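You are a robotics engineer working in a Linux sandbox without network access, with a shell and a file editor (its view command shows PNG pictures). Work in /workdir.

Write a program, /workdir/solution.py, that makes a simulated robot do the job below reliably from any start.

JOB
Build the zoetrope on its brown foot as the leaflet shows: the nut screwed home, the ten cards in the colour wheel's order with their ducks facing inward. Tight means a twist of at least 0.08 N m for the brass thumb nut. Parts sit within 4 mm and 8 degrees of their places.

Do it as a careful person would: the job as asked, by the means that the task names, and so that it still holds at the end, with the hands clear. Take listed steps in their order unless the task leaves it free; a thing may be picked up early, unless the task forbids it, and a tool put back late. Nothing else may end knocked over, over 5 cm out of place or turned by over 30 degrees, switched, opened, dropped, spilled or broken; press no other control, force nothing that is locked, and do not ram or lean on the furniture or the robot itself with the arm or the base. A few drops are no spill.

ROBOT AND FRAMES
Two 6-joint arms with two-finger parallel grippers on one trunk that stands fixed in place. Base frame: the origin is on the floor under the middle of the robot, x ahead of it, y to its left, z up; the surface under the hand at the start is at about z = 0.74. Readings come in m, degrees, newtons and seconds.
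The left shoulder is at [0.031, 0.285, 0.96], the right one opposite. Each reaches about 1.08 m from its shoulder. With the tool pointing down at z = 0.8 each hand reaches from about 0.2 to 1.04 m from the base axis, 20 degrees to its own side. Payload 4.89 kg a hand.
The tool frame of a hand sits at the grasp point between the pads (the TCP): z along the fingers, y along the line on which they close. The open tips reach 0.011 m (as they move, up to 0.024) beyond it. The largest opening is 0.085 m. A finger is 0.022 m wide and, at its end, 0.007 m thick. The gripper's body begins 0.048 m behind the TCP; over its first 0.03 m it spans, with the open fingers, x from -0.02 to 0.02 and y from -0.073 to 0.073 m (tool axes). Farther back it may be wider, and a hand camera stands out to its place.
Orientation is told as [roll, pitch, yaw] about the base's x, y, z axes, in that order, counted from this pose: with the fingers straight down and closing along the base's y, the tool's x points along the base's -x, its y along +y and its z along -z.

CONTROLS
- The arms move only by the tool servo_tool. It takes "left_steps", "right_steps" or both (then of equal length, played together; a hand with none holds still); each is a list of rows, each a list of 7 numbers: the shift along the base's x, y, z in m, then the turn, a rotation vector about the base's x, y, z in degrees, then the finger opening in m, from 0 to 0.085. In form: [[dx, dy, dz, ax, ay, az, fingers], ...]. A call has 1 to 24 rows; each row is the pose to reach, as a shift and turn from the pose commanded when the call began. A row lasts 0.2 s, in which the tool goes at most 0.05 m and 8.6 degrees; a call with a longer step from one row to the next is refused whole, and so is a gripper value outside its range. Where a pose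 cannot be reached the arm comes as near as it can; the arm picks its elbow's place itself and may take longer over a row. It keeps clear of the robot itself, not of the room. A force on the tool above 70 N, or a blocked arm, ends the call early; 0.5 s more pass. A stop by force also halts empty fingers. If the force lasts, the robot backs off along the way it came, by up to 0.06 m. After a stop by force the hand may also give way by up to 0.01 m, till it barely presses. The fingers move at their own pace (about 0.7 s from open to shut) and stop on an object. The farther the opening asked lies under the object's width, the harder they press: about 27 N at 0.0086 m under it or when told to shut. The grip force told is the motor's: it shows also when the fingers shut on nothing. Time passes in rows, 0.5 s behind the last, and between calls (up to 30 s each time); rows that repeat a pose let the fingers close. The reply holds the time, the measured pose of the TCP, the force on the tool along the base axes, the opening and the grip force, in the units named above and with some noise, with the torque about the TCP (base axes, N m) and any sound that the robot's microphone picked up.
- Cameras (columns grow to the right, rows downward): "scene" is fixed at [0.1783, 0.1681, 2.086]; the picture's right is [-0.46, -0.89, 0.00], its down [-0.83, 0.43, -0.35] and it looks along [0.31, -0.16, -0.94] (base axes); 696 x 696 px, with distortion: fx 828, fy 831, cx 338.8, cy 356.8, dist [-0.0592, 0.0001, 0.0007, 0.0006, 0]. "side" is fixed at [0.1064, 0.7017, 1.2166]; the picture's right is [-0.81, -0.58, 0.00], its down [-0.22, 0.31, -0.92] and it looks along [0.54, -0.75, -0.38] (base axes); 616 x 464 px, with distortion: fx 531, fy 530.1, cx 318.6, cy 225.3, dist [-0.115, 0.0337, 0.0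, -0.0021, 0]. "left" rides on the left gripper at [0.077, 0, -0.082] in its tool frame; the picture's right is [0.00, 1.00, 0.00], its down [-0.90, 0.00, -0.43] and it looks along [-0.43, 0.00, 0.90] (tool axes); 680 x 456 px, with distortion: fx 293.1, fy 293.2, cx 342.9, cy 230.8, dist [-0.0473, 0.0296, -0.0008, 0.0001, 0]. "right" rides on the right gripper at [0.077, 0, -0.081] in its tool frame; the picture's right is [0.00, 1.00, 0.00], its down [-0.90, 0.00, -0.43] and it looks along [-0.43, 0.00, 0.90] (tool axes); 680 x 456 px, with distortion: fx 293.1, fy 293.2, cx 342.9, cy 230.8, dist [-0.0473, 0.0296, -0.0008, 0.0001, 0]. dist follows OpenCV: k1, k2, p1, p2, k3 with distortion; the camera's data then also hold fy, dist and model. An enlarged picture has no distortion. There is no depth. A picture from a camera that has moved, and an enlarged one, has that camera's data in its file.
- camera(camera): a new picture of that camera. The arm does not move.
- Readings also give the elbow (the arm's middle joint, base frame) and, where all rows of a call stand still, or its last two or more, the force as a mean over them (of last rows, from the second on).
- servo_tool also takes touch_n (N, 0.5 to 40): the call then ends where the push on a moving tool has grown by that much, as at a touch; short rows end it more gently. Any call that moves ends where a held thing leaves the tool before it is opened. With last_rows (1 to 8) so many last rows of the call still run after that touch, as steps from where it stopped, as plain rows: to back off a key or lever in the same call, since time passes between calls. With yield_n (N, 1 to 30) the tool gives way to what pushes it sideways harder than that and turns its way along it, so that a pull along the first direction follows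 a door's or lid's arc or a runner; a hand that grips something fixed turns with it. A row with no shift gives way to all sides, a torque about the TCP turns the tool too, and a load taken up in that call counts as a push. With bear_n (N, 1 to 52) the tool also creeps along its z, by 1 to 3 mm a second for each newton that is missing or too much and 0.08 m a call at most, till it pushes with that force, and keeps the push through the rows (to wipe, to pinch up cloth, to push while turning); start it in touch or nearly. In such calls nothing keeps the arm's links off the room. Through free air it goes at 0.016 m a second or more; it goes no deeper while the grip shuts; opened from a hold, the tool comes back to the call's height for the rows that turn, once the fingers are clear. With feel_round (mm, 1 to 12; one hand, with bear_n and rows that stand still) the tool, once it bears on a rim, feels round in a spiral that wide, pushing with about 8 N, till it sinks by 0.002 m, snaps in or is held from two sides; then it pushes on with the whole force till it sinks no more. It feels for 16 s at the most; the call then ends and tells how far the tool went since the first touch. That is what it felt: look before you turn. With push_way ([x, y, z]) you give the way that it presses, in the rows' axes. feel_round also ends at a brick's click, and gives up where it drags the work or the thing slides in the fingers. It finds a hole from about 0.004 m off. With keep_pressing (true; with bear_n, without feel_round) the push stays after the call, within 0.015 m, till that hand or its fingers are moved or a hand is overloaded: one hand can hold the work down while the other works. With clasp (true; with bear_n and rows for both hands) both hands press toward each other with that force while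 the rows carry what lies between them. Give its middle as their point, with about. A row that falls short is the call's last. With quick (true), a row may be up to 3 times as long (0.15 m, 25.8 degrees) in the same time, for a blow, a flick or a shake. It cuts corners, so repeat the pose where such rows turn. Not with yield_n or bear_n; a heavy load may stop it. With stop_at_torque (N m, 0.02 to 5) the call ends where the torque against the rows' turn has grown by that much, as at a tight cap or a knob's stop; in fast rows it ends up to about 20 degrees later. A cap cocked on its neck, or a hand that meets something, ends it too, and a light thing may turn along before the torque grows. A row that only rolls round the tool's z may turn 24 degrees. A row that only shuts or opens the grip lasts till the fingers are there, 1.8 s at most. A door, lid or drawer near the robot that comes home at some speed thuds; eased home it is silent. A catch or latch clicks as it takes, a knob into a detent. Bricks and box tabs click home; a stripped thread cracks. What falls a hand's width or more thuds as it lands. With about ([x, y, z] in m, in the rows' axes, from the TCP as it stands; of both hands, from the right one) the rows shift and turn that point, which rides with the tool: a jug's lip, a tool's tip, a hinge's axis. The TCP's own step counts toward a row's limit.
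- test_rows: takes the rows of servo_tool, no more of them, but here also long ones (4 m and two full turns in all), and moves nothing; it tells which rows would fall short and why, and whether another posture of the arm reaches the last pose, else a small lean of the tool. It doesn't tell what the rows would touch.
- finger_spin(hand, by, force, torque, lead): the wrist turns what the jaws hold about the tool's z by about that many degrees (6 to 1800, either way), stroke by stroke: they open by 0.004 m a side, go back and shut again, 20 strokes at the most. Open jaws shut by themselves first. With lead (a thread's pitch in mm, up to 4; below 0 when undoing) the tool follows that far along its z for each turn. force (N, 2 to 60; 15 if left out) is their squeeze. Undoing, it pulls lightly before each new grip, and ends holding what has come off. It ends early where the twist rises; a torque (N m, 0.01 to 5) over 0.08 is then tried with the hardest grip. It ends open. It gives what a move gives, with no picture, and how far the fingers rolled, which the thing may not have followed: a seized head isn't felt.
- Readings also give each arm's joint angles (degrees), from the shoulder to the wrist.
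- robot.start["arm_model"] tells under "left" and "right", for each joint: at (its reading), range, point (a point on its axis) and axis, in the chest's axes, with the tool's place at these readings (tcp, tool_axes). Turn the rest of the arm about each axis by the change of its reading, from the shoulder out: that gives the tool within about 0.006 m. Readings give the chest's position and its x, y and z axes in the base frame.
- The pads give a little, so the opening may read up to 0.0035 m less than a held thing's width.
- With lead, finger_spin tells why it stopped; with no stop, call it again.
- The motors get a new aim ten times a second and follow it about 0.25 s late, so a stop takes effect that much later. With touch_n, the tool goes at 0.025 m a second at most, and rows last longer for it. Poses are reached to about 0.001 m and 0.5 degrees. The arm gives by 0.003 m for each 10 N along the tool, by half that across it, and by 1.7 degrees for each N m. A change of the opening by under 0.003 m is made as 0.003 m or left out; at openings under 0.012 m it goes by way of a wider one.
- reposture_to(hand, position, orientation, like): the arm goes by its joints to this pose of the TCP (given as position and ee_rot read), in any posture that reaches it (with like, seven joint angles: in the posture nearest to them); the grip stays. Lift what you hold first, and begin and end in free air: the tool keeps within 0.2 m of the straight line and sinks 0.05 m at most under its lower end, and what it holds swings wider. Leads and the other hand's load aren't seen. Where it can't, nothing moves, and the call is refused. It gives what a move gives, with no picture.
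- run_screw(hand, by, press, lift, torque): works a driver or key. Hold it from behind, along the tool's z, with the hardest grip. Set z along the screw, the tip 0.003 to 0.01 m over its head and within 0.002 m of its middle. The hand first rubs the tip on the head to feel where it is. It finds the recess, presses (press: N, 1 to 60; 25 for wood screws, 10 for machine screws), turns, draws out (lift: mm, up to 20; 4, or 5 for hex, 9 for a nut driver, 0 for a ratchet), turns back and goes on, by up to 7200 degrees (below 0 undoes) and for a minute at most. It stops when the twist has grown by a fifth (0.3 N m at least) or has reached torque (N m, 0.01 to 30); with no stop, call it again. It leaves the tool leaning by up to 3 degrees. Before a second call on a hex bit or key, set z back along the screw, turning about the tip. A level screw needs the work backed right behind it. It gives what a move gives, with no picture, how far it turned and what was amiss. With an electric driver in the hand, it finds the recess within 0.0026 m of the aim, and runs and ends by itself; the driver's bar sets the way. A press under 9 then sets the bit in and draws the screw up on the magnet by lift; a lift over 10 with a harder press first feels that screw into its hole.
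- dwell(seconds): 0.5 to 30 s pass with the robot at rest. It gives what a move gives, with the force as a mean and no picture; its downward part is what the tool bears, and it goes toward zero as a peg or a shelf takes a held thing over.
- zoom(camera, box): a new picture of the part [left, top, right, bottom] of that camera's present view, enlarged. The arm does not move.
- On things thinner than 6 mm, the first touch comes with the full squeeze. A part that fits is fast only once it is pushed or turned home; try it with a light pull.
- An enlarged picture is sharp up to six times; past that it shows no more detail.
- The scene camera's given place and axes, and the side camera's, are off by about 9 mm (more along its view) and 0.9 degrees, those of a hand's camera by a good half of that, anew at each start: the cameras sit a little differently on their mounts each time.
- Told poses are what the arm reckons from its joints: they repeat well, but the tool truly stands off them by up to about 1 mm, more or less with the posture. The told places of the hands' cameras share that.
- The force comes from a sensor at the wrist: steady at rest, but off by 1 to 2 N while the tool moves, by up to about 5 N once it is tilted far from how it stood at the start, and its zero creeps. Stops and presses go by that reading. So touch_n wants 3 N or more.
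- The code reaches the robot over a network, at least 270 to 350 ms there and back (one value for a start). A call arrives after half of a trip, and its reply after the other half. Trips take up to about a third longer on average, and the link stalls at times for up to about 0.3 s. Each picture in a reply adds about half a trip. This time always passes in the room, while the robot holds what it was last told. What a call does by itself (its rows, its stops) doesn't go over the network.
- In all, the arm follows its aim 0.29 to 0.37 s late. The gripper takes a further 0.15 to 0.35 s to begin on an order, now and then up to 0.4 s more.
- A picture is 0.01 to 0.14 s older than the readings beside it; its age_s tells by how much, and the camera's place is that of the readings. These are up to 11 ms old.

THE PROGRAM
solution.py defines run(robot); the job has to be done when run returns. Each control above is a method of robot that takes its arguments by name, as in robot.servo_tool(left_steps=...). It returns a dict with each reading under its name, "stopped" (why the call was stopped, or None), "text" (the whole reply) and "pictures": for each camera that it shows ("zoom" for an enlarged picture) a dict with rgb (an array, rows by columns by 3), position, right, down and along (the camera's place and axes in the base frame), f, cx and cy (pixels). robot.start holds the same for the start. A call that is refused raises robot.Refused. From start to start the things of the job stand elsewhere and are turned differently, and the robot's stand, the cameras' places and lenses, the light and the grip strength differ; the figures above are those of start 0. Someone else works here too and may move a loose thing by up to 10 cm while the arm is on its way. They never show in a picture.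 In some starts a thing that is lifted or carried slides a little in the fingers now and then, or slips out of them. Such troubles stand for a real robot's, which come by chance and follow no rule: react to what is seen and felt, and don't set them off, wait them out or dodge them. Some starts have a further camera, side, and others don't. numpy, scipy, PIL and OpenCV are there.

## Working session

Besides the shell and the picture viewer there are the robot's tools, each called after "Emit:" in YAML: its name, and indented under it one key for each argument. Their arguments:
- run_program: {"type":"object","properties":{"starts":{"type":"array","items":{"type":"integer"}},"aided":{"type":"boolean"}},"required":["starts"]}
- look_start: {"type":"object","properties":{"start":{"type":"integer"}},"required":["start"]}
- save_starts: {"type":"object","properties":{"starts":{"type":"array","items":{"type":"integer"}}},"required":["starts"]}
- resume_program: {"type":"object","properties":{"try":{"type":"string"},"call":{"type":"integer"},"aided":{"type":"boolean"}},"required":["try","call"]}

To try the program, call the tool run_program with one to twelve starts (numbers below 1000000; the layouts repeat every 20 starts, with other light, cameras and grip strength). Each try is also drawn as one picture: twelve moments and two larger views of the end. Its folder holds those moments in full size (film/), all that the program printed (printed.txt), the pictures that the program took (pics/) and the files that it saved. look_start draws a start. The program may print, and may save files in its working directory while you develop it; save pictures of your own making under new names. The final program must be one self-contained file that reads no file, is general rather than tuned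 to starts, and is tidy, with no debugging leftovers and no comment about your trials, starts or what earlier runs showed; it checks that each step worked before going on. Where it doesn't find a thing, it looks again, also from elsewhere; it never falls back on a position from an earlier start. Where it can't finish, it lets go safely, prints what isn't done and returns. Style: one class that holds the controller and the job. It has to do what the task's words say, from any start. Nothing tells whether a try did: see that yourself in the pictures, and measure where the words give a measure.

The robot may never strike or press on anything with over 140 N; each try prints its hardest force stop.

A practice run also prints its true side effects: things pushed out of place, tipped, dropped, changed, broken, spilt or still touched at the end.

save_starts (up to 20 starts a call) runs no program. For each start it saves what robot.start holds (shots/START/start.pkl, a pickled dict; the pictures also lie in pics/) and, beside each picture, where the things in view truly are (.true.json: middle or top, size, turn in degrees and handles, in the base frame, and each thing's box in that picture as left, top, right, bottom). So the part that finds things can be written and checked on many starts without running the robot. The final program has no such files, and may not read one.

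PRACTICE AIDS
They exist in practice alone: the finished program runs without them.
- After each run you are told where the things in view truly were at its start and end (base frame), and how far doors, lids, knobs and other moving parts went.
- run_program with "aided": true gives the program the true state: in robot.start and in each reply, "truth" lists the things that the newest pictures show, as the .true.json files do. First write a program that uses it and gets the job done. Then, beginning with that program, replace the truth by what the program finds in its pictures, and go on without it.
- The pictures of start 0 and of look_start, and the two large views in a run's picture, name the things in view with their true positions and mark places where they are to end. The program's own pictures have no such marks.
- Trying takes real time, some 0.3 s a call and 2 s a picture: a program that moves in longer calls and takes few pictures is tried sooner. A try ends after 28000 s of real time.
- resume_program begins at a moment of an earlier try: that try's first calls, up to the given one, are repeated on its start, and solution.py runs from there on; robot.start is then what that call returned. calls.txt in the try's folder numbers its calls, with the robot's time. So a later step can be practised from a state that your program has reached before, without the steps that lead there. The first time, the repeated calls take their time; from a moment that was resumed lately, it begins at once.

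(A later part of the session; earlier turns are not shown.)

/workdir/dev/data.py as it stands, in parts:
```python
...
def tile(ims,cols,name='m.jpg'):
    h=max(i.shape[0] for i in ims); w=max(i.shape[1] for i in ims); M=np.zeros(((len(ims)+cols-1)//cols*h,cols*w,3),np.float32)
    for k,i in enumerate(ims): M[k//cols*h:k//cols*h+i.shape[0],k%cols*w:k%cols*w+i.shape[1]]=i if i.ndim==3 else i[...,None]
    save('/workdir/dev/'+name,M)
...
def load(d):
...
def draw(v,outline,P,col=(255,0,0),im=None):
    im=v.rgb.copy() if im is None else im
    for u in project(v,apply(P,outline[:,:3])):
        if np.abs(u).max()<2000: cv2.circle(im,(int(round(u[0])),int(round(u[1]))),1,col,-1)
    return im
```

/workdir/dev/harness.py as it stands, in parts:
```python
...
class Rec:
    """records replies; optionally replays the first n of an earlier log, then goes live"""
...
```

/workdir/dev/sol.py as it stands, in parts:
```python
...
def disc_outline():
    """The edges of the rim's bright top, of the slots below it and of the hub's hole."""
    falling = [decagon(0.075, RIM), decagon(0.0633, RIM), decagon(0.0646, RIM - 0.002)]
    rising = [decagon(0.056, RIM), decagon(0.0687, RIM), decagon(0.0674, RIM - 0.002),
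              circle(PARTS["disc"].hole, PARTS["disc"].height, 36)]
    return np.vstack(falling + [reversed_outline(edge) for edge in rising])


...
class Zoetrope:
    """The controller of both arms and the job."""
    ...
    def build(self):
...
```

View /workdir/runs/011_start200/film.png

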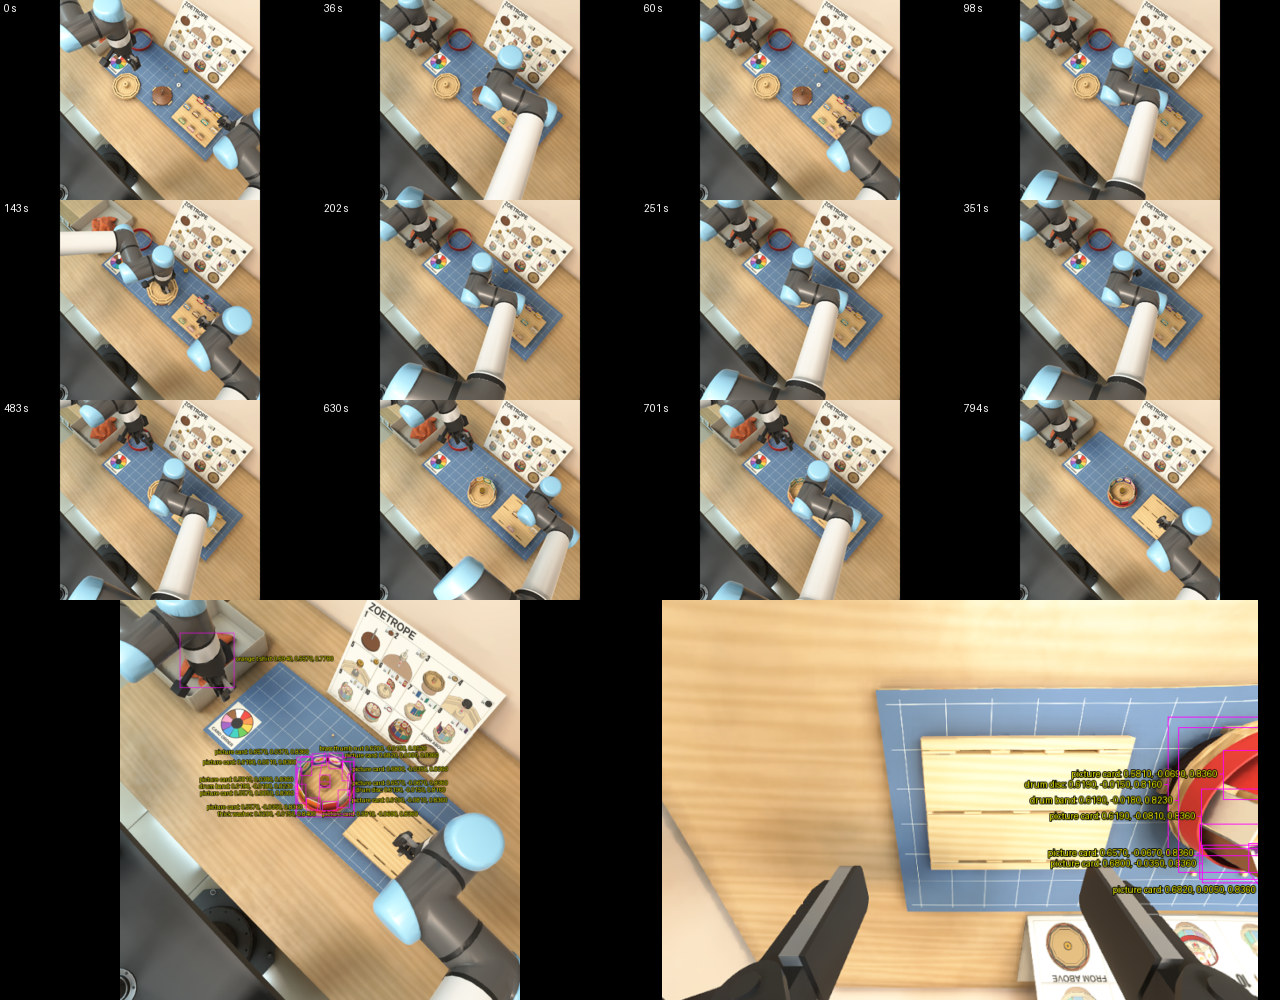

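```bash
cd /workdir/runs; sed -n 14,62p 011_start205/printed.txt | cut -c1-190; cat ../dev/data.py; cat ../dev/mont.py; nproc; free -g
```

```text
[59 115s] l lowered 28.8 | tcp [-59.4  -0.4  57.3] [-29.7   0.1   0. ] F [0.2, 0.0, -0.3] w 0.0205
[64 122s] l spindle [-60.16  -0.02 101.  ] share 0.50 | tcp [  4.   36.2 154.7] [29.6 -0.2 -0. ] F [0.0, -0.4, -0.1] w 0.0853
[64 122s] l on spindle bead [-59.8  -0.1  26.3] tilt 0.0 share 1.00 | tcp [  4.   36.2 154.7] [29.6 -0.2 -0. ] F [0.0, -0.4, -0.1] w 0.0853
[67 126s] l measure disc [-102.9  181.1   -0.2] tilt 0.0 share 0.82 | tcp [-84.3 180.5 159.6] [ 0.2  0.3 -0.1] F [0.4, -0.5, -0.5] w 0.0853
plan disc left [-21.   0.  -0.] cost -0.54 clear 96.2 spare 214
[70 130s] l measure disc [-103.   181.1   -0.2] tilt 0.0 share 0.86 | tcp [-102.4  180.6  100.8] [-20.9  -0.3   0. ] F [0.8, -0.5, 0.1] w 0.0443
[73 138s] l gripped disc | tcp [-102.4  180.6   40.8] [-20.8   0.   -0.2] F [0.3, -0.5, 0.7] w 0.0267
[74 139s] l STOP stopped in row 4 (left hand): the held thing left the tool; the commanded pose is now the measured one | tcp [-103.1  180.9   65.5] [-20.9   0.   -0.2] F [0.2, -0.3, -0.9] w
[78 145s] l measure disc [-103.7  181.    -0.2] tilt 0.1 share 0.80 | tcp [-83.7 179.8 160.4] [-0.3 -0.1  0.1] F [0.2, -0.6, -1.2] w 0.0849
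plan disc left [-13.   0.   0.] cost -0.53 clear 96.0 spare 214
[81 149s] l measure disc [-103.6  181.1   -0.1] tilt 0.0 share 0.85 | tcp [-103.1  180.7  100.6] [-13.3  -0.1   0.1] F [0.1, -0.5, -0.3] w 0.045
[84 156s] l gripped disc | tcp [-103.5  181.2   41.5] [-13.3   0.    0.3] F [-0.2, -0.5, 1.0] w 0.0267
[87 161s] l held disc [ -0.1   0.1  -3.9  -0.1  -0.  -13.6] share 0.87 | tcp [-60.1  -0.3 154.7] [-29.8   0.1   0.5] F [0.2, -0.3, -1.4] w 0.0257
[90 166s] l brought [ 0.18 -0.09  0.37] | tcp [-59.7  -0.4 148.9] [-29.8   0.1   0.5] F [0.5, -0.1, -0.5] w 0.0257
[92 174s] l lowered 40.0 | tcp [-59.5  -0.5  85.5] [-29.8   0.1   0.5] F [0.6, -0.7, -0.9] w 0.0257
[97 180s] l spindle [-60.24  -0.05 101.  ] share 0.47 | tcp [  3.5  36.6 155.2] [29.7  0.1 -0.1] F [-0.1, -0.2, 0.1] w 0.0853
[97 180s] l on spindle disc [-59.8   0.1  39.7] tilt 0.2 share 0.81 | tcp [  3.5  36.6 155.2] [29.7  0.1 -0.1] F [-0.1, -0.2, 0.1] w 0.0853
[100 186s] l measure washer [143.  115.   -0.2] tilt 0.0 share 0.98 | tcp [ 80.7 153.8 159.6] [ 0.1 -0.2 -0.1] F [0.4, -0.3, -0.8] w 0.0853
plan washer left [-15.   0. -16.] cost 0.80 clear 30.8 spare 37
[103 190s] l measure washer [143.1 115.   -0.3] tilt 0.0 share 0.99 | tcp [137.3 116.3  88.7] [-15.1  -0.1 -16.1] F [0.4, -0.8, -0.6] w 0.0418
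[106 196s] l gripped washer | tcp [137.3 116.2  31. ] [-15.1   0.4 -15.8] F [-1.8, -0.8, 4.6] w 0.0
[111 204s] l measure washer [152.2 122.   -0.2] tilt 0.0 share 0.97 | tcp [ 80.  153.8 160.3] [0.1 0.3 0.1] F [0.1, -0.7, -0.1] w 0.0853
plan washer left [-15.   0. -16.] cost 0.83 clear 22.0 spare 32
[114 208s] l measure washer [152.1 122.   -0.3] tilt 0.0 share 0.98 | tcp [146.8 123.3  87.9] [-15.1  -0.2 -16.1] F [0.4, -0.9, -0.4] w 0.0418
[117 215s] l gripped washer | tcp [147.1 123.9  29.5] [-14.7   0.3 -15.9] F [-0.5, -0.1, 3.1] w 0.0236
[118 216s] l STOP stopped in row 3 (left hand): the held thing left the tool; the commanded pose is now the measured one | tcp [146.6 123.9  43.5] [-14.7   0.3 -15.9] F [0.6, -0.7, -1.0] w 0
[122 224s] l measure washer [161.5 128.9  -0.2] tilt 0.0 share 0.97 | tcp [ 80.5 153.5 159.8] [-0.3  0.1 -0.2] F [0.3, -0.3, -0.4] w 0.0853
plan washer left [-15.   0. -16.] cost 0.86 clear 14.1 spare 26
[125 228s] l measure washer [161.5 128.9  -0.3] tilt 0.0 share 0.97 | tcp [155.9 129.5  89.3] [-14.8  -0.1 -15.8] F [0.4, -1.1, -0.6] w 0.0425
[128 235s] l gripped washer | tcp [156.4 131.   28.8] [-15.4   0.2 -16.2] F [0.2, -0.8, -0.8] w 0.0239
[132 240s] l held washer [ 0.4 -0.   0.7 -0.8 -0.2  0. ] share 0.88 | tcp [-65.4   3.  142.3] [-30.1  -0.1 -16.4] F [0.5, -0.8, -0.5] w 0.0239
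[137 248s] l brought [-0.03  0.64  0.57] | tcp [-65.1   3.1 132. ] [-30.4   1.  -15.8] F [0.7, -0.6, -0.9] w 0.0239
[139 254s] l lowered 81.1 | tcp [-64.8   3.1 109.5] [-30.4   1.  -15.8] F [0.3, -1.1, -0.5] w 0.0239
[144 261s] l spindle [-60.25  -0.04 101.  ] share 0.47 | tcp [  3.3  36.  155.3] [30.1 -0.2  0.1] F [0.0, -0.6, 0.8] w 0.0853
[144 261s] l on spindle washer [-60.    0.4  79.5] tilt 0.0 share 0.81 | tcp [  3.3  36.  155.3] [30.1 -0.2  0.1] F [0.0, -0.6, 0.8] w 0.0853
[147 266s] l measure nut [150.4  31.2  -0. ] tilt 0.0 share 0.58 | tcp [ 49.1 100.4 160. ] [-0.1  0.1 -0.3] F [0.4, -0.6, -0.4] w 0.0853
plan nut right [15. -0. -8.] cost 1.01 clear 25.1 spare 28
[151 274s] r measure nut [150.7  30.9  -0. ] tilt 0.0 share 0.49 | tcp [147.1  29.7  90. ] [14.9  0.1 -8.1] F [-0.3, -0.2, 0.3] w 0.0415
[154 281s] r gripped nut | tcp [147.9  29.2  29.5] [15.3  0.1 -7.7] F [-0.1, 0.1, 0.5] w 0.026
[158 286s] r held nut [ 3.7 -0.8 -2.6  0.1  0.3 -0. ] share 0.74 | tcp [-63.2  -0.1 141.7] [14.9 -0.4 -7.9] F [0.0, 0.0, -0.2] w 0.0257
[163 294s] r brought [-0.73  0.07  0.67] | tcp [-67.7  -0.7 135.8] [14.9 -0.4 -7.9] F [0.0, 0.0, -0.7] w 0.0257
[164 296s] r STOP stopped in row 6 (right hand): the force on the tool changed by as much as was asked; the commanded pose now l | tcp [-67.1  -0.6 130.6] [14.9 -0.4 -7.9] F [-0.2, -0.5, 0.9
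[165 303s] r STOP stopped in row 3 (right hand): it sank and bears again, or is held from two sides; the commanded pose is now t | tcp [-64.1  -0.  124.6] [14.8  0.2 -8.1] F [0.4, 0.0, 0.1] 
[165 303s] r felt 92.5 | tcp [-64.1  -0.  124.6] [14.8  0.2 -8.1] F [0.4, 0.0, 0.1] w 0.0251
[166 304s] r STOP stopped in row 2 (right hand): the force on the tool changed by as much as was asked; the commanded pose now l | tcp [-64.   -0.  124.8] [14.8  0.3 -8.1] F [0.2, -0.3, -0.3
[166 304s] r lowered 92.7 | tcp [-64.   -0.  124.8] [14.8  0.3 -8.1] F [0.2, -0.3, -0.3] w 0.0251
[171 309s] r spindle [-60.18   0.   101.  ] share 0.64 | tcp [ 11.5  22.7 154.2] [14.9 -0.2 -0.1] F [-0.4, -0.4, -0.3] w 0.0415
[171 309s] r on spindle nut [-60.1  -0.1  95.3] tilt 0.0 share 0.54 | tcp [ 11.5  22.7 154.2] [14.9 -0.2 -0.1] F [-0.4, -0.4, -0.3] w 0.0415
[178 324s] r brought [-0.78 -0.99 -0.94] | tcp [-61.   -1.  120.6] [152.1  -0.2   0. ] F [-0.2, -0.2, 0.2] w 0.0363
import pickle,glob,sys
from sol import *
from harness import Rec
np.set_printoptions(precision=4,suppress=True,linewidth=170)
def save(n,im): cv2.imwrite(n,np.clip(np.nan_to_num(im),0,255).astype(np.uint8)[...,::-1])
def tile(ims,cols,name='m.jpg'):
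    h=max(i.shape[0] for i in ims); w=max(i.shape[1] for i in ims); M=np.zeros(((len(ims)+cols-1)//cols*h,cols*w,3),np.float32)
    for k,i in enumerate(ims): M[k//cols*h:k//cols*h+i.shape[0],k%cols*w:k%cols*w+i.shape[1]]=i if i.ndim==3 else i[...,None]
    save('/workdir/dev/'+name,M)
def small(im,s): return cv2.resize(np.nan_to_num(im),None,fx=s,fy=s,interpolation=cv2.INTER_AREA if s<1 else cv2.INTER_CUBIC)
def load(d):
    L=pickle.load(open(d+'/log.pkl','rb')); out,sv=pickle.load(open(d+'/views.pkl','rb')); V=[]
    for tag,h,k,P,T,truth in out:
        v=make_view(Rec.unpack(L[k][2])['pictures']['zoom']); v.pose=P; v.tool=T; v.tag=tag; v.hand=h
        C=np.array(truth['zoetrope foot']['centre'])+[0.06,0,0]; C[2]=0.756
        v.truth={n:{**t,'p':np.array(t['centre'])-C} for n,t in truth.items() if 'centre' in t}
        w=[e[2][h+'_grip_width'] for e in L[:k] if h+'_grip_width' in e[2]][-1]
        v.hidden=np.zeros(v.rgb.shape[:2],np.float32)
        for box in finger_boxes(w):
            cv2.fillConvexPoly(v.hidden,cv2.convexHull(np.clip(project(v,apply(v.tool,box_corners(box))),-9999,9999).astype(np.int32)),1.0)
        v.white=V[-1].white if 'zoom' in tag else white_of(v)
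        V.append(v)
    return V
RUNS=sorted(glob.glob('/workdir/runs/010_*'))
def draw(v,outline,P,col=(255,0,0),im=None):
    im=v.rgb.copy() if im is None else im
    for u in project(v,apply(P,outline[:,:3])):
        if np.abs(u).max()<2000: cv2.circle(im,(int(round(u[0])),int(round(u[1]))),1,col,-1)
    return im
import sys, cv2, numpy as np
# usage: mont.py out cols scale files...
out,cols,scale=sys.argv[1],int(sys.argv[2]),float(sys.argv[3])
ims=[cv2.imread(f) for f in sys.argv[4:]]
ims=[cv2.resize(i,None,fx=scale,fy=scale,interpolation=cv2.INTER_AREA if scale<1 else cv2.INTER_CUBIC) for i in ims]
h=max(i.shape[0] for i in ims); w=max(i.shape[1] for i in ims)
rows=(len(ims)+cols-1)//cols
M=np.zeros((rows*h,cols*w,3),np.uint8)
for k,i in enumerate(ims):
    i=i.copy(); cv2.putText(i,sys.argv[4+k].split('/')[-1][:-4],(4,14),0,0.45,(0,0,255),1)
    M[k//cols*h:k//cols*h+i.shape[0],k%cols*w:k%cols*w+i.shape[1]]=i
cv2.imwrite(out,M)
2
               total        used        free      shared  buff/cache   available
Mem:               3           0           3           0           0           3
Swap:              0           0           0
```

```bash
cd /workdir/runs; sed -n 70,78p 011_start205/calls.txt | cut -c1-250; python3 - <<'E'
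import pickle,sys
sys.path.insert(0,'/workdir/dev')
L=pickle.load(open('011_start205/log.pkl','rb'))
for k in (73,74,75,118,119,230):
    e=L[k]; print(k,e[0],e[2]['text'][:900].replace('\n',' | ')); print()
import re,collections
c=collections.Counter()
for r in ('011_start200','011_start205'):
    L=pickle.load(open(r+'/log.pkl','rb'))
    for k,e in enumerate(L):
        for key in e[2]:
            if 'sound' in key or 'heard' in key: print(r,k,key,e[2][key])
print(L[5][2].keys())
E
```

```text
70 131.2 s zoom
71 132.5 s servo_tool
72 135.2 s servo_tool
73 137.6 s servo_tool
74 139.3 s servo_tool
75 142.4 s servo_tool
76 145.4 s servo_tool
77 145.7 s zoom
78 146.2 s zoom
73 servo_tool time_s: 137.6 | left_position: [0.6771, 0.066, 0.7982] | left_ee_rot: [0.0, -0.2, -20.8] | left_wrist_force: [0.3, -0.5, 0.7] | left_mean force: [0.39, -0.52, 0.64] | left_ft_torque: [0.01, 0.09, 0.04] | left_grip_width: 0.0267 | left_finger_force: 23.8 | left_joint angles: [19.0, 42.0, 0.0, 85.0, 127.2, 90.0, -1.9] | left_elbow: [0.327, 0.3209, 1.2759] | right_position: [0.6796, -0.4147, 0.9866] | right_ee_rot: [-0.1, 0.0, 0.1] | right_wrist_force: [-0.1, -0.3, 0.0] | right_mean force: [0.01, -0.04, -0.01] | right_ft_torque: [0.05, -0.02, 0.01] | right_grip_width: 0.0853 | right_finger_force: 0.0 | right_joint angles: [-12.0, 18.7, 0.0, 91.2, 110.0, 90.1, -12.1] | right_elbow: [0.195, -0.4411, 1.3621] | left joints allow a turn about the tool's z of: [170.0, -170.0] | chest position: [0.0002, 0.0001, 0.9601] | chest axes: [[1.0, 0.0, 0.0], [0.0, 1.0, 0.0], [0.0, 0.0, 1.0]]

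74 servo_tool time_s: 139.3 | left_position: [0.6764, 0.0663, 0.8229] | left_ee_rot: [0.0, -0.2, -20.9] | left_wrist_force: [0.2, -0.3, -0.9] | left_ft_torque: [0.04, 0.03, -0.01] | left_grip_width: 0.0 | left_finger_force: 19.7 | left_joint angles: [19.0, 40.0, 0.0, 84.3, 124.5, 90.0, -1.9] | left_elbow: [0.3159, 0.3247, 1.2862] | right_position: [0.6797, -0.4147, 0.9866] | right_ee_rot: [-0.1, 0.0, 0.1] | right_wrist_force: [0.1, 0.1, 0.0] | right_ft_torque: [-0.02, 0.01, 0.01] | right_grip_width: 0.0853 | right_finger_force: 0.2 | right_joint angles: [-12.0, 18.7, 0.0, 91.2, 110.0, 90.1, -12.1] | right_elbow: [0.195, -0.4411, 1.3621] | left joints allow a turn about the tool's z of: [170.0, -170.0] | chest position: [0.0002, 0.0001, 0.9601] | chest axes: [[1.0, 0.0, 0.0], [0.0, 1.0, 0.0], [0.0, 0.0, 1.0]] | stopped in row 4 (left hand): the held thing left the tool; the commanded pose is now the measured one

75 servo_tool time_s: 142.4 | left_position: [0.719, -0.1147, 0.9116] | left_ee_rot: [-0.1, -0.3, -29.8] | left_wrist_force: [0.3, -0.5, -0.2] | left_mean force: [0.45, -0.77, -0.08] | left_ft_torque: [0.07, 0.05, 0.0] | left_grip_width: 0.0 | left_finger_force: 19.0 | left_joint angles: [29.9, 55.0, 0.0, 42.4, 97.7, 89.9, 0.1] | left_elbow: [0.3579, 0.2399, 1.2039] | right_position: [0.6795, -0.4148, 0.9867] | right_ee_rot: [-0.1, 0.0, 0.1] | right_wrist_force: [0.0, -0.1, -0.4] | right_mean force: [0.08, 0.02, -0.3] | right_ft_torque: [0.0, 0.0, 0.01] | right_grip_width: 0.0853 | right_finger_force: 0.0 | right_joint angles: [-12.0, 18.7, 0.0, 91.3, 110.0, 90.1, -12.1] | right_elbow: [0.1948, -0.4411, 1.3631] | left joints allow a turn about the tool's z of: [170.0, -170.0] | chest position: [0.0002, 0.0001, 0.9601] | chest axes: [[1.0, 0.0, 0.0], [0.0, 1.0, 0.0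], [0.0, 0.0, 1.0]]

118 servo_tool time_s: 216.1 | left_position: [0.9262, 0.0091, 0.8008] | left_ee_rot: [0.2, -15.9, -14.8] | left_wrist_force: [0.6, -0.7, -1.0] | left_ft_torque: [0.12, 0.05, 0.0] | left_grip_width: 0.0 | left_finger_force: 19.3 | left_joint angles: [17.6, 72.2, 0.0, 30.2, 118.2, 90.9, 2.7] | left_elbow: [0.444, 0.2909, 1.0899] | right_position: [0.6795, -0.4147, 0.9867] | right_ee_rot: [-0.1, 0.0, 0.1] | right_wrist_force: [0.1, -0.2, -0.1] | right_ft_torque: [0.01, 0.02, 0.0] | right_grip_width: 0.0853 | right_finger_force: 0.0 | right_joint angles: [-12.0, 18.7, 0.0, 91.2, 110.0, 90.1, -12.1] | right_elbow: [0.195, -0.4409, 1.363] | left joints allow a turn about the tool's z of: [170.0, -170.0] | chest position: [0.0002, 0.0001, 0.9601] | chest axes: [[1.0, 0.0, 0.0], [0.0, 1.0, 0.0], [0.0, 0.0, 1.0]] | stopped in row 3 (left hand): the held thing left the tool; the commanded pose is now the measured one

119 servo_tool time_s: 219.6 | left_position: [0.7145, -0.1115, 0.8997] | left_ee_rot: [-0.3, -15.9, -30.0] | left_wrist_force: [1.0, -1.0, -1.3] | left_mean force: [0.6, -1.03, -0.86] | left_ft_torque: [0.15, 0.09, 0.01] | left_grip_width: 0.0 | left_finger_force: 19.4 | left_joint angles: [29.8, 46.3, 0.0, 66.0, 128.2, 89.6, -0.2] | left_elbow: [0.3232, 0.2612, 1.2542] | right_position: [0.6796, -0.4147, 0.9867] | right_ee_rot: [-0.1, 0.0, 0.1] | right_wrist_force: [0.3, -0.1, 0.1] | right_mean force: [0.27, -0.07, -0.01] | right_ft_torque: [0.01, 0.03, 0.01] | right_grip_width: 0.0853 | right_finger_force: 0.2 | right_joint angles: [-12.0, 18.7, 0.0, 91.3, 110.0, 90.1, -12.1] | right_elbow: [0.195, -0.4409, 1.363] | left joints allow a turn about the tool's z of: [170.0, -170.0] | chest position: [0.0002, 0.0001, 0.9601] | chest axes: [[1.0,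 0.0, 0.0], [0.0, 1.0, 0.0], [0.0, 0.0, 1.0]]

230 servo_tool time_s: 458.9 | left_position: [0.68, 0.216, 0.9874] | left_ee_rot: [0.1, 0.2, 0.3] | left_wrist_force: [1.1, -0.6, -0.5] | left_ft_torque: [0.1, 0.15, 0.03] | left_grip_width: 0.0853 | left_finger_force: 0.1 | left_joint angles: [6.4, 23.1, 0.0, 84.8, 107.7, 90.1, 6.7] | left_elbow: [0.2251, 0.394, 1.3512] | right_position: [0.7197, -0.1156, 0.8755] | right_ee_rot: [-0.1, -0.2, -74.0] | right_wrist_force: [-0.6, -0.3, 0.0] | right_ft_torque: [0.07, -0.15, -0.06] | right_grip_width: 0.0251 | right_finger_force: 23.5 | right_joint angles: [14.2, 38.4, 0.0, 78.1, 116.5, 90.2, 88.3] | right_elbow: [0.314, -0.3479, 1.2931] | right joints allow a turn about the tool's z of: [80.0, -260.0] | chest position: [0.0002, 0.0001, 0.9601] | chest axes: [[1.0, 0.0, 0.0], [0.0, 1.0, 0.0], [0.0, 0.0, 1.0]] | stopped in row 16 (right hand): the torque grew by the amount asked; the commanded pose is now the measured one

dict_keys(['stopped', 'text', '0.98 times; it has an f, cx and cy of its own', 'truth', 'pictures'])
```

```bash
cd /workdir/runs; python3 - <<'E'
import pickle,sys
for r in ('011_start200','011_start205'):
    L=pickle.load(open(r+'/log.pkl','rb'))
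    last={}
    for k,e in enumerate(L):
        for t in e[2].get('truth') or []:
            if t['name'] in('zoetrope foot','brass thumb nut'):
                s={a:b for a,b in t.items() if a not in('box','name','boxes')}
                key=(t['name'],)
                short=(t.get('centre'),t.get('turn') or t.get('yaw_deg') or t.get('turn_deg'))
                if k==0: print(t)
                if last.get(key)!=short: print(r[-3:],k,t['name'],short); last[key]=short
E
```

```text
{'name': 'brass thumb nut', 'centre': [0.824, -0.012, 0.763], 'size': [0.026, 0.026, 0.014], 'yaw': -144.0, 'tilt': 0, 'foot_top_z': [0.756, 0.77]}
200 0 brass thumb nut ([0.824, -0.012, 0.763], None)
{'name': 'zoetrope foot', 'centre': [0.62, -0.015, 0.807], 'size': [0.11, 0.11, 0.101], 'yaw': -90.0, 'tilt': 0, 'foot_top_z': [0.756, 0.857]}
200 0 zoetrope foot ([0.62, -0.015, 0.807], None)
200 125 brass thumb nut ([0.824, -0.012, 0.788], None)
200 126 brass thumb nut ([0.621, -0.015, 0.876], None)
200 129 brass thumb nut ([0.62, -0.015, 0.873], None)
200 130 brass thumb nut ([0.62, -0.015, 0.871], None)
200 131 brass thumb nut ([0.62, -0.015, 0.868], None)
200 132 brass thumb nut ([0.62, -0.015, 0.858], None)
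200 154 brass thumb nut ([0.62, -0.015, 0.857], None)
200 162 brass thumb nut ([0.62, -0.015, 0.856], None)
200 167 brass thumb nut ([0.62, -0.015, 0.855], None)
200 181 brass thumb nut ([0.62, -0.015, 0.854], None)
200 190 brass thumb nut ([0.62, -0.015, 0.853], None)
200 197 brass thumb nut ([0.62, -0.015, 0.852], None)
{'name': 'brass thumb nut', 'centre': [0.931, -0.084, 0.763], 'size': [0.026, 0.026, 0.014], 'yaw': -41.0, 'tilt': 0, 'foot_top_z': [0.756, 0.77]}
205 0 brass thumb nut ([0.931, -0.084, 0.763], None)
{'name': 'zoetrope foot', 'centre': [0.72, -0.115, 0.807], 'size': [0.11, 0.11, 0.101], 'yaw': -90.0, 'tilt': 0, 'foot_top_z': [0.756, 0.857]}
205 0 zoetrope foot ([0.72, -0.115, 0.807], None)
205 154 brass thumb nut ([0.932, -0.085, 0.763], None)
205 155 brass thumb nut ([0.932, -0.085, 0.788], None)
205 156 brass thumb nut ([0.721, -0.115, 0.875], None)
205 159 brass thumb nut ([0.717, -0.115, 0.875], None)
205 160 brass thumb nut ([0.717, -0.116, 0.872], None)
205 161 brass thumb nut ([0.717, -0.115, 0.869], None)
205 162 brass thumb nut ([0.718, -0.116, 0.869], None)
205 163 brass thumb nut ([0.716, -0.115, 0.87], None)
205 164 brass thumb nut ([0.717, -0.115, 0.864], None)
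205 165 brass thumb nut ([0.72, -0.115, 0.858], None)
205 166 brass thumb nut ([0.72, -0.115, 0.859], None)
205 167 brass thumb nut ([0.72, -0.115, 0.858], None)
205 179 brass thumb nut ([0.719, -0.115, 0.859], None)
205 180 brass thumb nut ([0.72, -0.115, 0.858], None)
205 185 brass thumb nut ([0.72, -0.115, 0.857], None)
205 194 brass thumb nut ([0.72, -0.115, 0.856], None)
205 202 brass thumb nut ([0.719, -0.115, 0.856], None)
205 203 brass thumb nut ([0.719, -0.115, 0.855], None)
205 203 zoetrope foot ([0.719, -0.115, 0.807], None)
205 208 brass thumb nut ([0.72, -0.115, 0.855], None)
205 209 zoetrope foot ([0.72, -0.115, 0.807], None)
205 212 brass thumb nut ([0.719, -0.115, 0.855], None)
205 212 zoetrope foot ([0.719, -0.115, 0.807], None)
205 213 brass thumb nut ([0.72, -0.115, 0.854], None)
205 213 zoetrope foot ([0.72, -0.115, 0.807], None)
205 222 brass thumb nut ([0.72, -0.115, 0.853], None)
205 229 brass thumb nut ([0.72, -0.116, 0.853], None)
205 229 zoetrope foot ([0.72, -0.116, 0.807], None)
205 230 brass thumb nut ([0.72, -0.116, 0.852], None)
205 237 brass thumb nut ([0.72, -0.115, 0.852], None)
205 238 zoetrope foot ([0.72, -0.115, 0.807], None)
205 301 brass thumb nut ([0.72, -0.116, 0.852], None)
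205 301 zoetrope foot ([0.72, -0.116, 0.807], None)
205 302 brass thumb nut ([0.72, -0.115, 0.852], None)
205 302 zoetrope foot ([0.72, -0.115, 0.807], None)
205 317 brass thumb nut ([0.72, -0.116, 0.852], None)
205 317 zoetrope foot ([0.72, -0.116, 0.807], None)
```

```bash
cd /workdir/runs; python3 - <<'E'
import pickle,sys
for r,a,b in (('011_start200',188,210),('011_start205',220,250)):
    L=pickle.load(open(r+'/log.pkl','rb'))
    for k,e in enumerate(L):
        T={t['name']:t for t in e[2].get('truth') or []}
        if (a<=k<=b or k==len(L)-1 or k==144) and e[0]!='zoom':
            print(r[-3:],k,[(n[-4:],T[n]['yaw'],T[n]['tilt']) for n in('zoetrope foot','brass thumb nut','drum disc','thick washer') if n in T], e[2]['right_ee_rot'][2], e[2]['right_ft_torque'][2], e[2]['right_wrist_force'][2])
    print([t for t in L[-1][2]['truth'] if 'band' in t['name']], [(t['tilt']) for t in L[-1][2]['truth'] if 'card' in t['name']])
E
```

```text
200 144 [('foot', -90.0, 0), (' nut', -136.0, 0), ('disc', 26.0, 0), ('sher', 43.0, 0)] 162.5 0.02 0.4
200 188 [('foot', -90.0, 0), (' nut', 10.0, 0), ('disc', 26.0, 0), ('sher', 43.0, 0)] 162.7 0.03 -0.1
200 189 [('foot', -90.0, 0), (' nut', 10.0, 0), ('disc', 26.0, 0), ('sher', 43.0, 0)] 162.7 0.03 0.0
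200 190 [('foot', -90.0, 0), (' nut', -134.0, 0), ('disc', 26.0, 0), ('sher', 43.0, 0)] 18.7 0.04 3.5
200 191 [('foot', -90.0, 0), (' nut', 94.0, 0), ('disc', 26.0, 0), ('sher', 43.0, 0)] -113.5 0.05 3.6
200 192 [('foot', -90.0, 0), (' nut', 93.0, 0), ('disc', 26.0, 0), ('sher', 43.0, 0)] -113.6 0.03 0.5
200 193 [('foot', -90.0, 0), (' nut', 93.0, 0), ('disc', 26.0, 0), ('sher', 43.0, 0)] 162.9 0.02 0.2
200 194 [('foot', -90.0, 0), (' nut', 93.0, 0), ('disc', 26.0, 0), ('sher', 43.0, 0)] 162.9 0.02 0.0
200 195 [('foot', -90.0, 0), (' nut', 93.0, 0), ('disc', 26.0, 0), ('sher', 43.0, 0)] 162.9 0.02 0.7
200 196 [('foot', -90.0, 0), (' nut', -51.0, 0), ('disc', 26.0, 0), ('sher', 43.0, 0)] 18.8 0.04 3.1
200 197 [('foot', -90.0, 0), (' nut', -136.0, 0), ('disc', 26.0, 0), ('sher', 43.0, 0)] -63.0 -0.06 0.8
200 198 [('foot', -90.0, 0), (' nut', -138.0, 0), ('disc', 26.0, 0), ('sher', 43.0, 0)] -64.3 0.14 10.5
200 199 [('foot', -90.0, 0), (' nut', -139.0, 0), ('disc', 26.0, 0), ('sher', 43.0, 0)] -66.0 0.13 8.7
200 200 [('foot', -91.0, 0), (' nut', -142.0, 0), ('disc', 26.0, 0), ('sher', 43.0, 0)] -68.2 0.13 6.3
200 201 [('foot', -91.0, 0), (' nut', -143.0, 0), ('disc', 26.0, 0), ('sher', 43.0, 0)] -70.0 0.16 8.2
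200 202 [('foot', -91.0, 0), (' nut', -145.0, 0), ('disc', 26.0, 0), ('sher', 43.0, 0)] -72.0 0.18 8.2
200 203 [('foot', -91.0, 0), (' nut', -145.0, 0), ('disc', 26.0, 0), ('sher', 43.0, 0)] -72.0 0.02 -0.5
200 204 [('foot', -91.0, 0), (' nut', -145.0, 0), ('disc', 26.0, 0), ('sher', 43.0, 0)] -72.5 0.02 -0.2
200 205 [('foot', -91.0, 0), (' nut', -145.0, 0), ('disc', 26.0, 0), ('sher', 43.0, 0)] -74.6 0.02 0.6
200 208 [('foot', -91.0, 0), (' nut', -145.0, 0), ('disc', 26.0, 0), ('sher', 43.0, 0)] -74.6 0.02 0.3
200 210 [('foot', -91.0, 0), (' nut', -145.0, 0), ('disc', 26.0, 0), ('sher', 43.0, 0)] -0.4 0.02 -0.2
200 408 [(' nut', -145.0, 0), ('disc', 0.0, 0), ('sher', 17.0, 0)] -0.2 0.04 0.8
[{'name': 'drum band', 'centre': [0.619, -0.018, 0.823], 'size': [0.15, 0.15, 0.024], 'yaw': -43.0, 'tilt': 0, 'foot_top_z': [0.811, 0.835]}] [0, 0, 0, 0, 0, 2, 0, 4, 4, 0]
205 220 [('foot', -90.0, 0), (' nut', 113.0, 0), ('disc', 83.0, 0), ('sher', -98.0, 0)] 152.1 0.01 -0.5
205 221 [('foot', -90.0, 0), (' nut', 113.0, 0), ('disc', 83.0, 0), ('sher', -98.0, 0)] 152.1 0.02 -0.3
205 222 [('foot', -90.0, 0), (' nut', -32.0, 0), ('disc', 83.0, 0), ('sher', -98.0, 0)] 7.9 0.03 2.2
205 223 [('foot', -90.0, 0), (' nut', -166.0, 0), ('disc', 83.0, 0), ('sher', -98.0, 0)] -124.2 0.02 2.8
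205 224 [('foot', -90.0, 0), (' nut', -166.0, 0), ('disc', 83.0, 0), ('sher', -98.0, 0)] -124.2 0.01 -0.2
205 225 [('foot', -90.0, 0), (' nut', -166.0, 0), ('disc', 83.0, 0), ('sher', -98.0, 0)] 152.2 0.01 -0.5
205 226 [('foot', -90.0, 0), (' nut', -166.0, 0), ('disc', 83.0, 0), ('sher', -98.0, 0)] 152.3 0.0 -0.9
205 227 [('foot', -90.0, 0), (' nut', -166.0, 0), ('disc', 83.0, 0), ('sher', -98.0, 0)] 152.3 0.0 -0.4
205 228 [('foot', -90.0, 0), (' nut', -166.0, 0), ('disc', 83.0, 0), ('sher', -98.0, 0)] 152.3 0.0 0.1
205 229 [('foot', -90.0, 0), (' nut', 52.0, 0), ('disc', 83.0, 0), ('sher', -98.0, 0)] 8.3 0.03 4.3
205 230 [('foot', -90.0, 0), (' nut', -30.0, 0), ('disc', 83.0, 0), ('sher', -98.0, 0)] -74.0 -0.06 0.0
205 231 [('foot', -90.0, 0), (' nut', -31.0, 0), ('disc', 83.0, 0), ('sher', -98.0, 0)] -76.0 0.02 6.8
205 232 [('foot', -90.0, 0), (' nut', -33.0, 0), ('disc', 83.0, 0), ('sher', -98.0, 0)] -78.0 0.08 7.2
205 233 [('foot', -90.0, 0), (' nut', -35.0, 0), ('disc', 83.0, 0), ('sher', -98.0, 0)] -79.8 0.11 7.2
205 234 [('foot', -90.0, 0), (' nut', -36.0, 0), ('disc', 83.0, 0), ('sher', -98.0, 0)] -81.7 0.1 7.5
205 235 [('foot', -90.0, 0), (' nut', -38.0, 0), ('disc', 83.0, 0), ('sher', -98.0, 0)] -83.7 0.12 9.6
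205 236 [('foot', -90.0, 0), (' nut', -40.0, 0), ('disc', 83.0, 0), ('sher', -98.0, 0)] -85.5 0.13 7.6
205 237 [('foot', -90.0, 0), (' nut', -41.0, 0), ('disc', 83.0, 0), ('sher', -98.0, 0)] -87.7 0.14 7.3
205 238 [('foot', -90.0, 0), (' nut', -43.0, 0), ('disc', 82.0, 0), ('sher', -98.0, 0)] -89.5 0.14 7.5
205 239 [('foot', -90.0, 0), (' nut', -45.0, 0), ('disc', 82.0, 0), ('sher', -98.0, 0)] -91.4 0.17 7.3
205 240 [('foot', -90.0, 0), (' nut', -47.0, 0), ('disc', 82.0, 0), ('sher', -98.0, 0)] -93.6 0.15 7.4
205 241 [('foot', -90.0, 0), (' nut', -48.0, 0), ('disc', 82.0, 0), ('sher', -98.0, 0)] -95.6 0.17 7.8
205 242 [('foot', -90.0, 0), (' nut', -49.0, 0), ('disc', 82.0, 0), ('sher', -98.0, 0)] -97.3 0.24 6.9
205 243 [('foot', -90.0, 0), (' nut', -49.0, 0), ('disc', 82.0, 0), ('sher', -98.0, 0)] -97.2 0.02 -0.6
205 244 [('foot', -90.0, 0), (' nut', -49.0, 0), ('disc', 82.0, 0), ('sher', -98.0, 0)] -97.9 0.01 -0.9
205 245 [('foot', -90.0, 0), (' nut', -49.0, 0), ('disc', 82.0, 0), ('sher', -98.0, 0)] -104.9 0.02 -0.5
205 248 [('foot', -90.0, 0), (' nut', -49.0, 0), ('disc', 82.0, 0), ('sher', -98.0, 0)] -104.9 0.02 -0.7
205 250 [('foot', -90.0, 0), (' nut', -49.0, 0), ('disc', 82.0, 0), ('sher', -98.0, 0)] -0.3 0.01 -0.7
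205 452 [(' nut', -49.0, 0), ('disc', 36.0, 0), ('sher', -142.0, 0)] -0.1 0.01 -0.9
[{'name': 'drum band', 'centre': [0.721, -0.112, 0.823], 'size': [0.15, 0.15, 0.024], 'yaw': 57.0, 'tilt': 0, 'foot_top_z': [0.811, 0.835]}] [3, 0, 0, 0, 0, 0, 0, 4, 4, 1]
```

```bash
cd /workdir/dev; cat > t21.py <<'E'
from data import *
import sol
r=Rec(None,replay='/workdir/runs/011_start218/log.pkl',n=81)
z=Zoetrope(r); z.say=lambda *a:None
rec=[]
f=sol.fit_disc
def g(view,guess,slack):
    o=f(view,guess,slack); rec.append((view,guess,slack,o)); return o
sol.fit_disc=g
c=sol.candidates
def cc(views,name,*a):
    o=c(views,name,*a)
    if name=='disc' and len(views)==1: print('cand',o); rec.append((views[0],None,None,None))
    return o
sol.candidates=cc
try: z.build()
except EOFError as e: print(e)
pickle.dump(rec,open('D.pkl','wb'))
tile([draw(v,disc_outline(),o[0]) if o else v.rgb for v,gs,s,o in rec[:4]],2)
for v,gs,s,o in rec:
    if o: print(gs[:3,3],o[0][:3,3],o[2])
E
time python3 t21.py | tail -12
```

```text
plan disc left [ -8.   2. -11.] cost -0.58 clear 138.4 spare 311
cand [(array([-0.1754,  0.1981, -0.0011]), 0.6357215642929077), (array([-0.2354,  0.1021, -0.0011]), 0.22270673513412476)]
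cand [(array([-0.168,  0.198,  0.   ]), 0.983521580696106), (array([-0.208,  0.31 ,  0.   ]), 0.26568877696990967), (array([-0.222,  0.092,  0.   ]), 0.16724690794944763), (array([-0.208,  0.358,  0.   ]), 0.15500929951667786)]
plan disc left [ -8.   2. -11.] cost -0.58 clear 138.3 spare 311
cand [(array([-0.1753,  0.198 , -0.0011]), 0.652176558971405), (array([-0.2313,  0.096 , -0.0011]), 0.2079959660768509), (array([-0.2133,  0.308 , -0.0011]), 0.1601584255695343)]
end of log
[-0.168  0.198  0.   ] [-0.1694  0.1981 -0.0011] 0.8042635658914729
[-0.1754  0.1981 -0.0011] [-0.1723  0.2002 -0.0033] 0.21074380165289255
[-0.2354  0.1021 -0.0011] [-0.2327  0.0975 -0.0043] 0.09230769230769231
[-0.168  0.198  0.   ] [-0.1693  0.198  -0.0011] 0.813953488372093
[-0.1753  0.198  -0.0011] [-0.1725  0.2002 -0.0033] 0.205761316872428
[-0.2313  0.096  -0.0011] [-0.2308  0.0956 -0.0014] 0.09523809523809523
real	0m10.302s
user	0m10.337s
sys	0m0.393s
```

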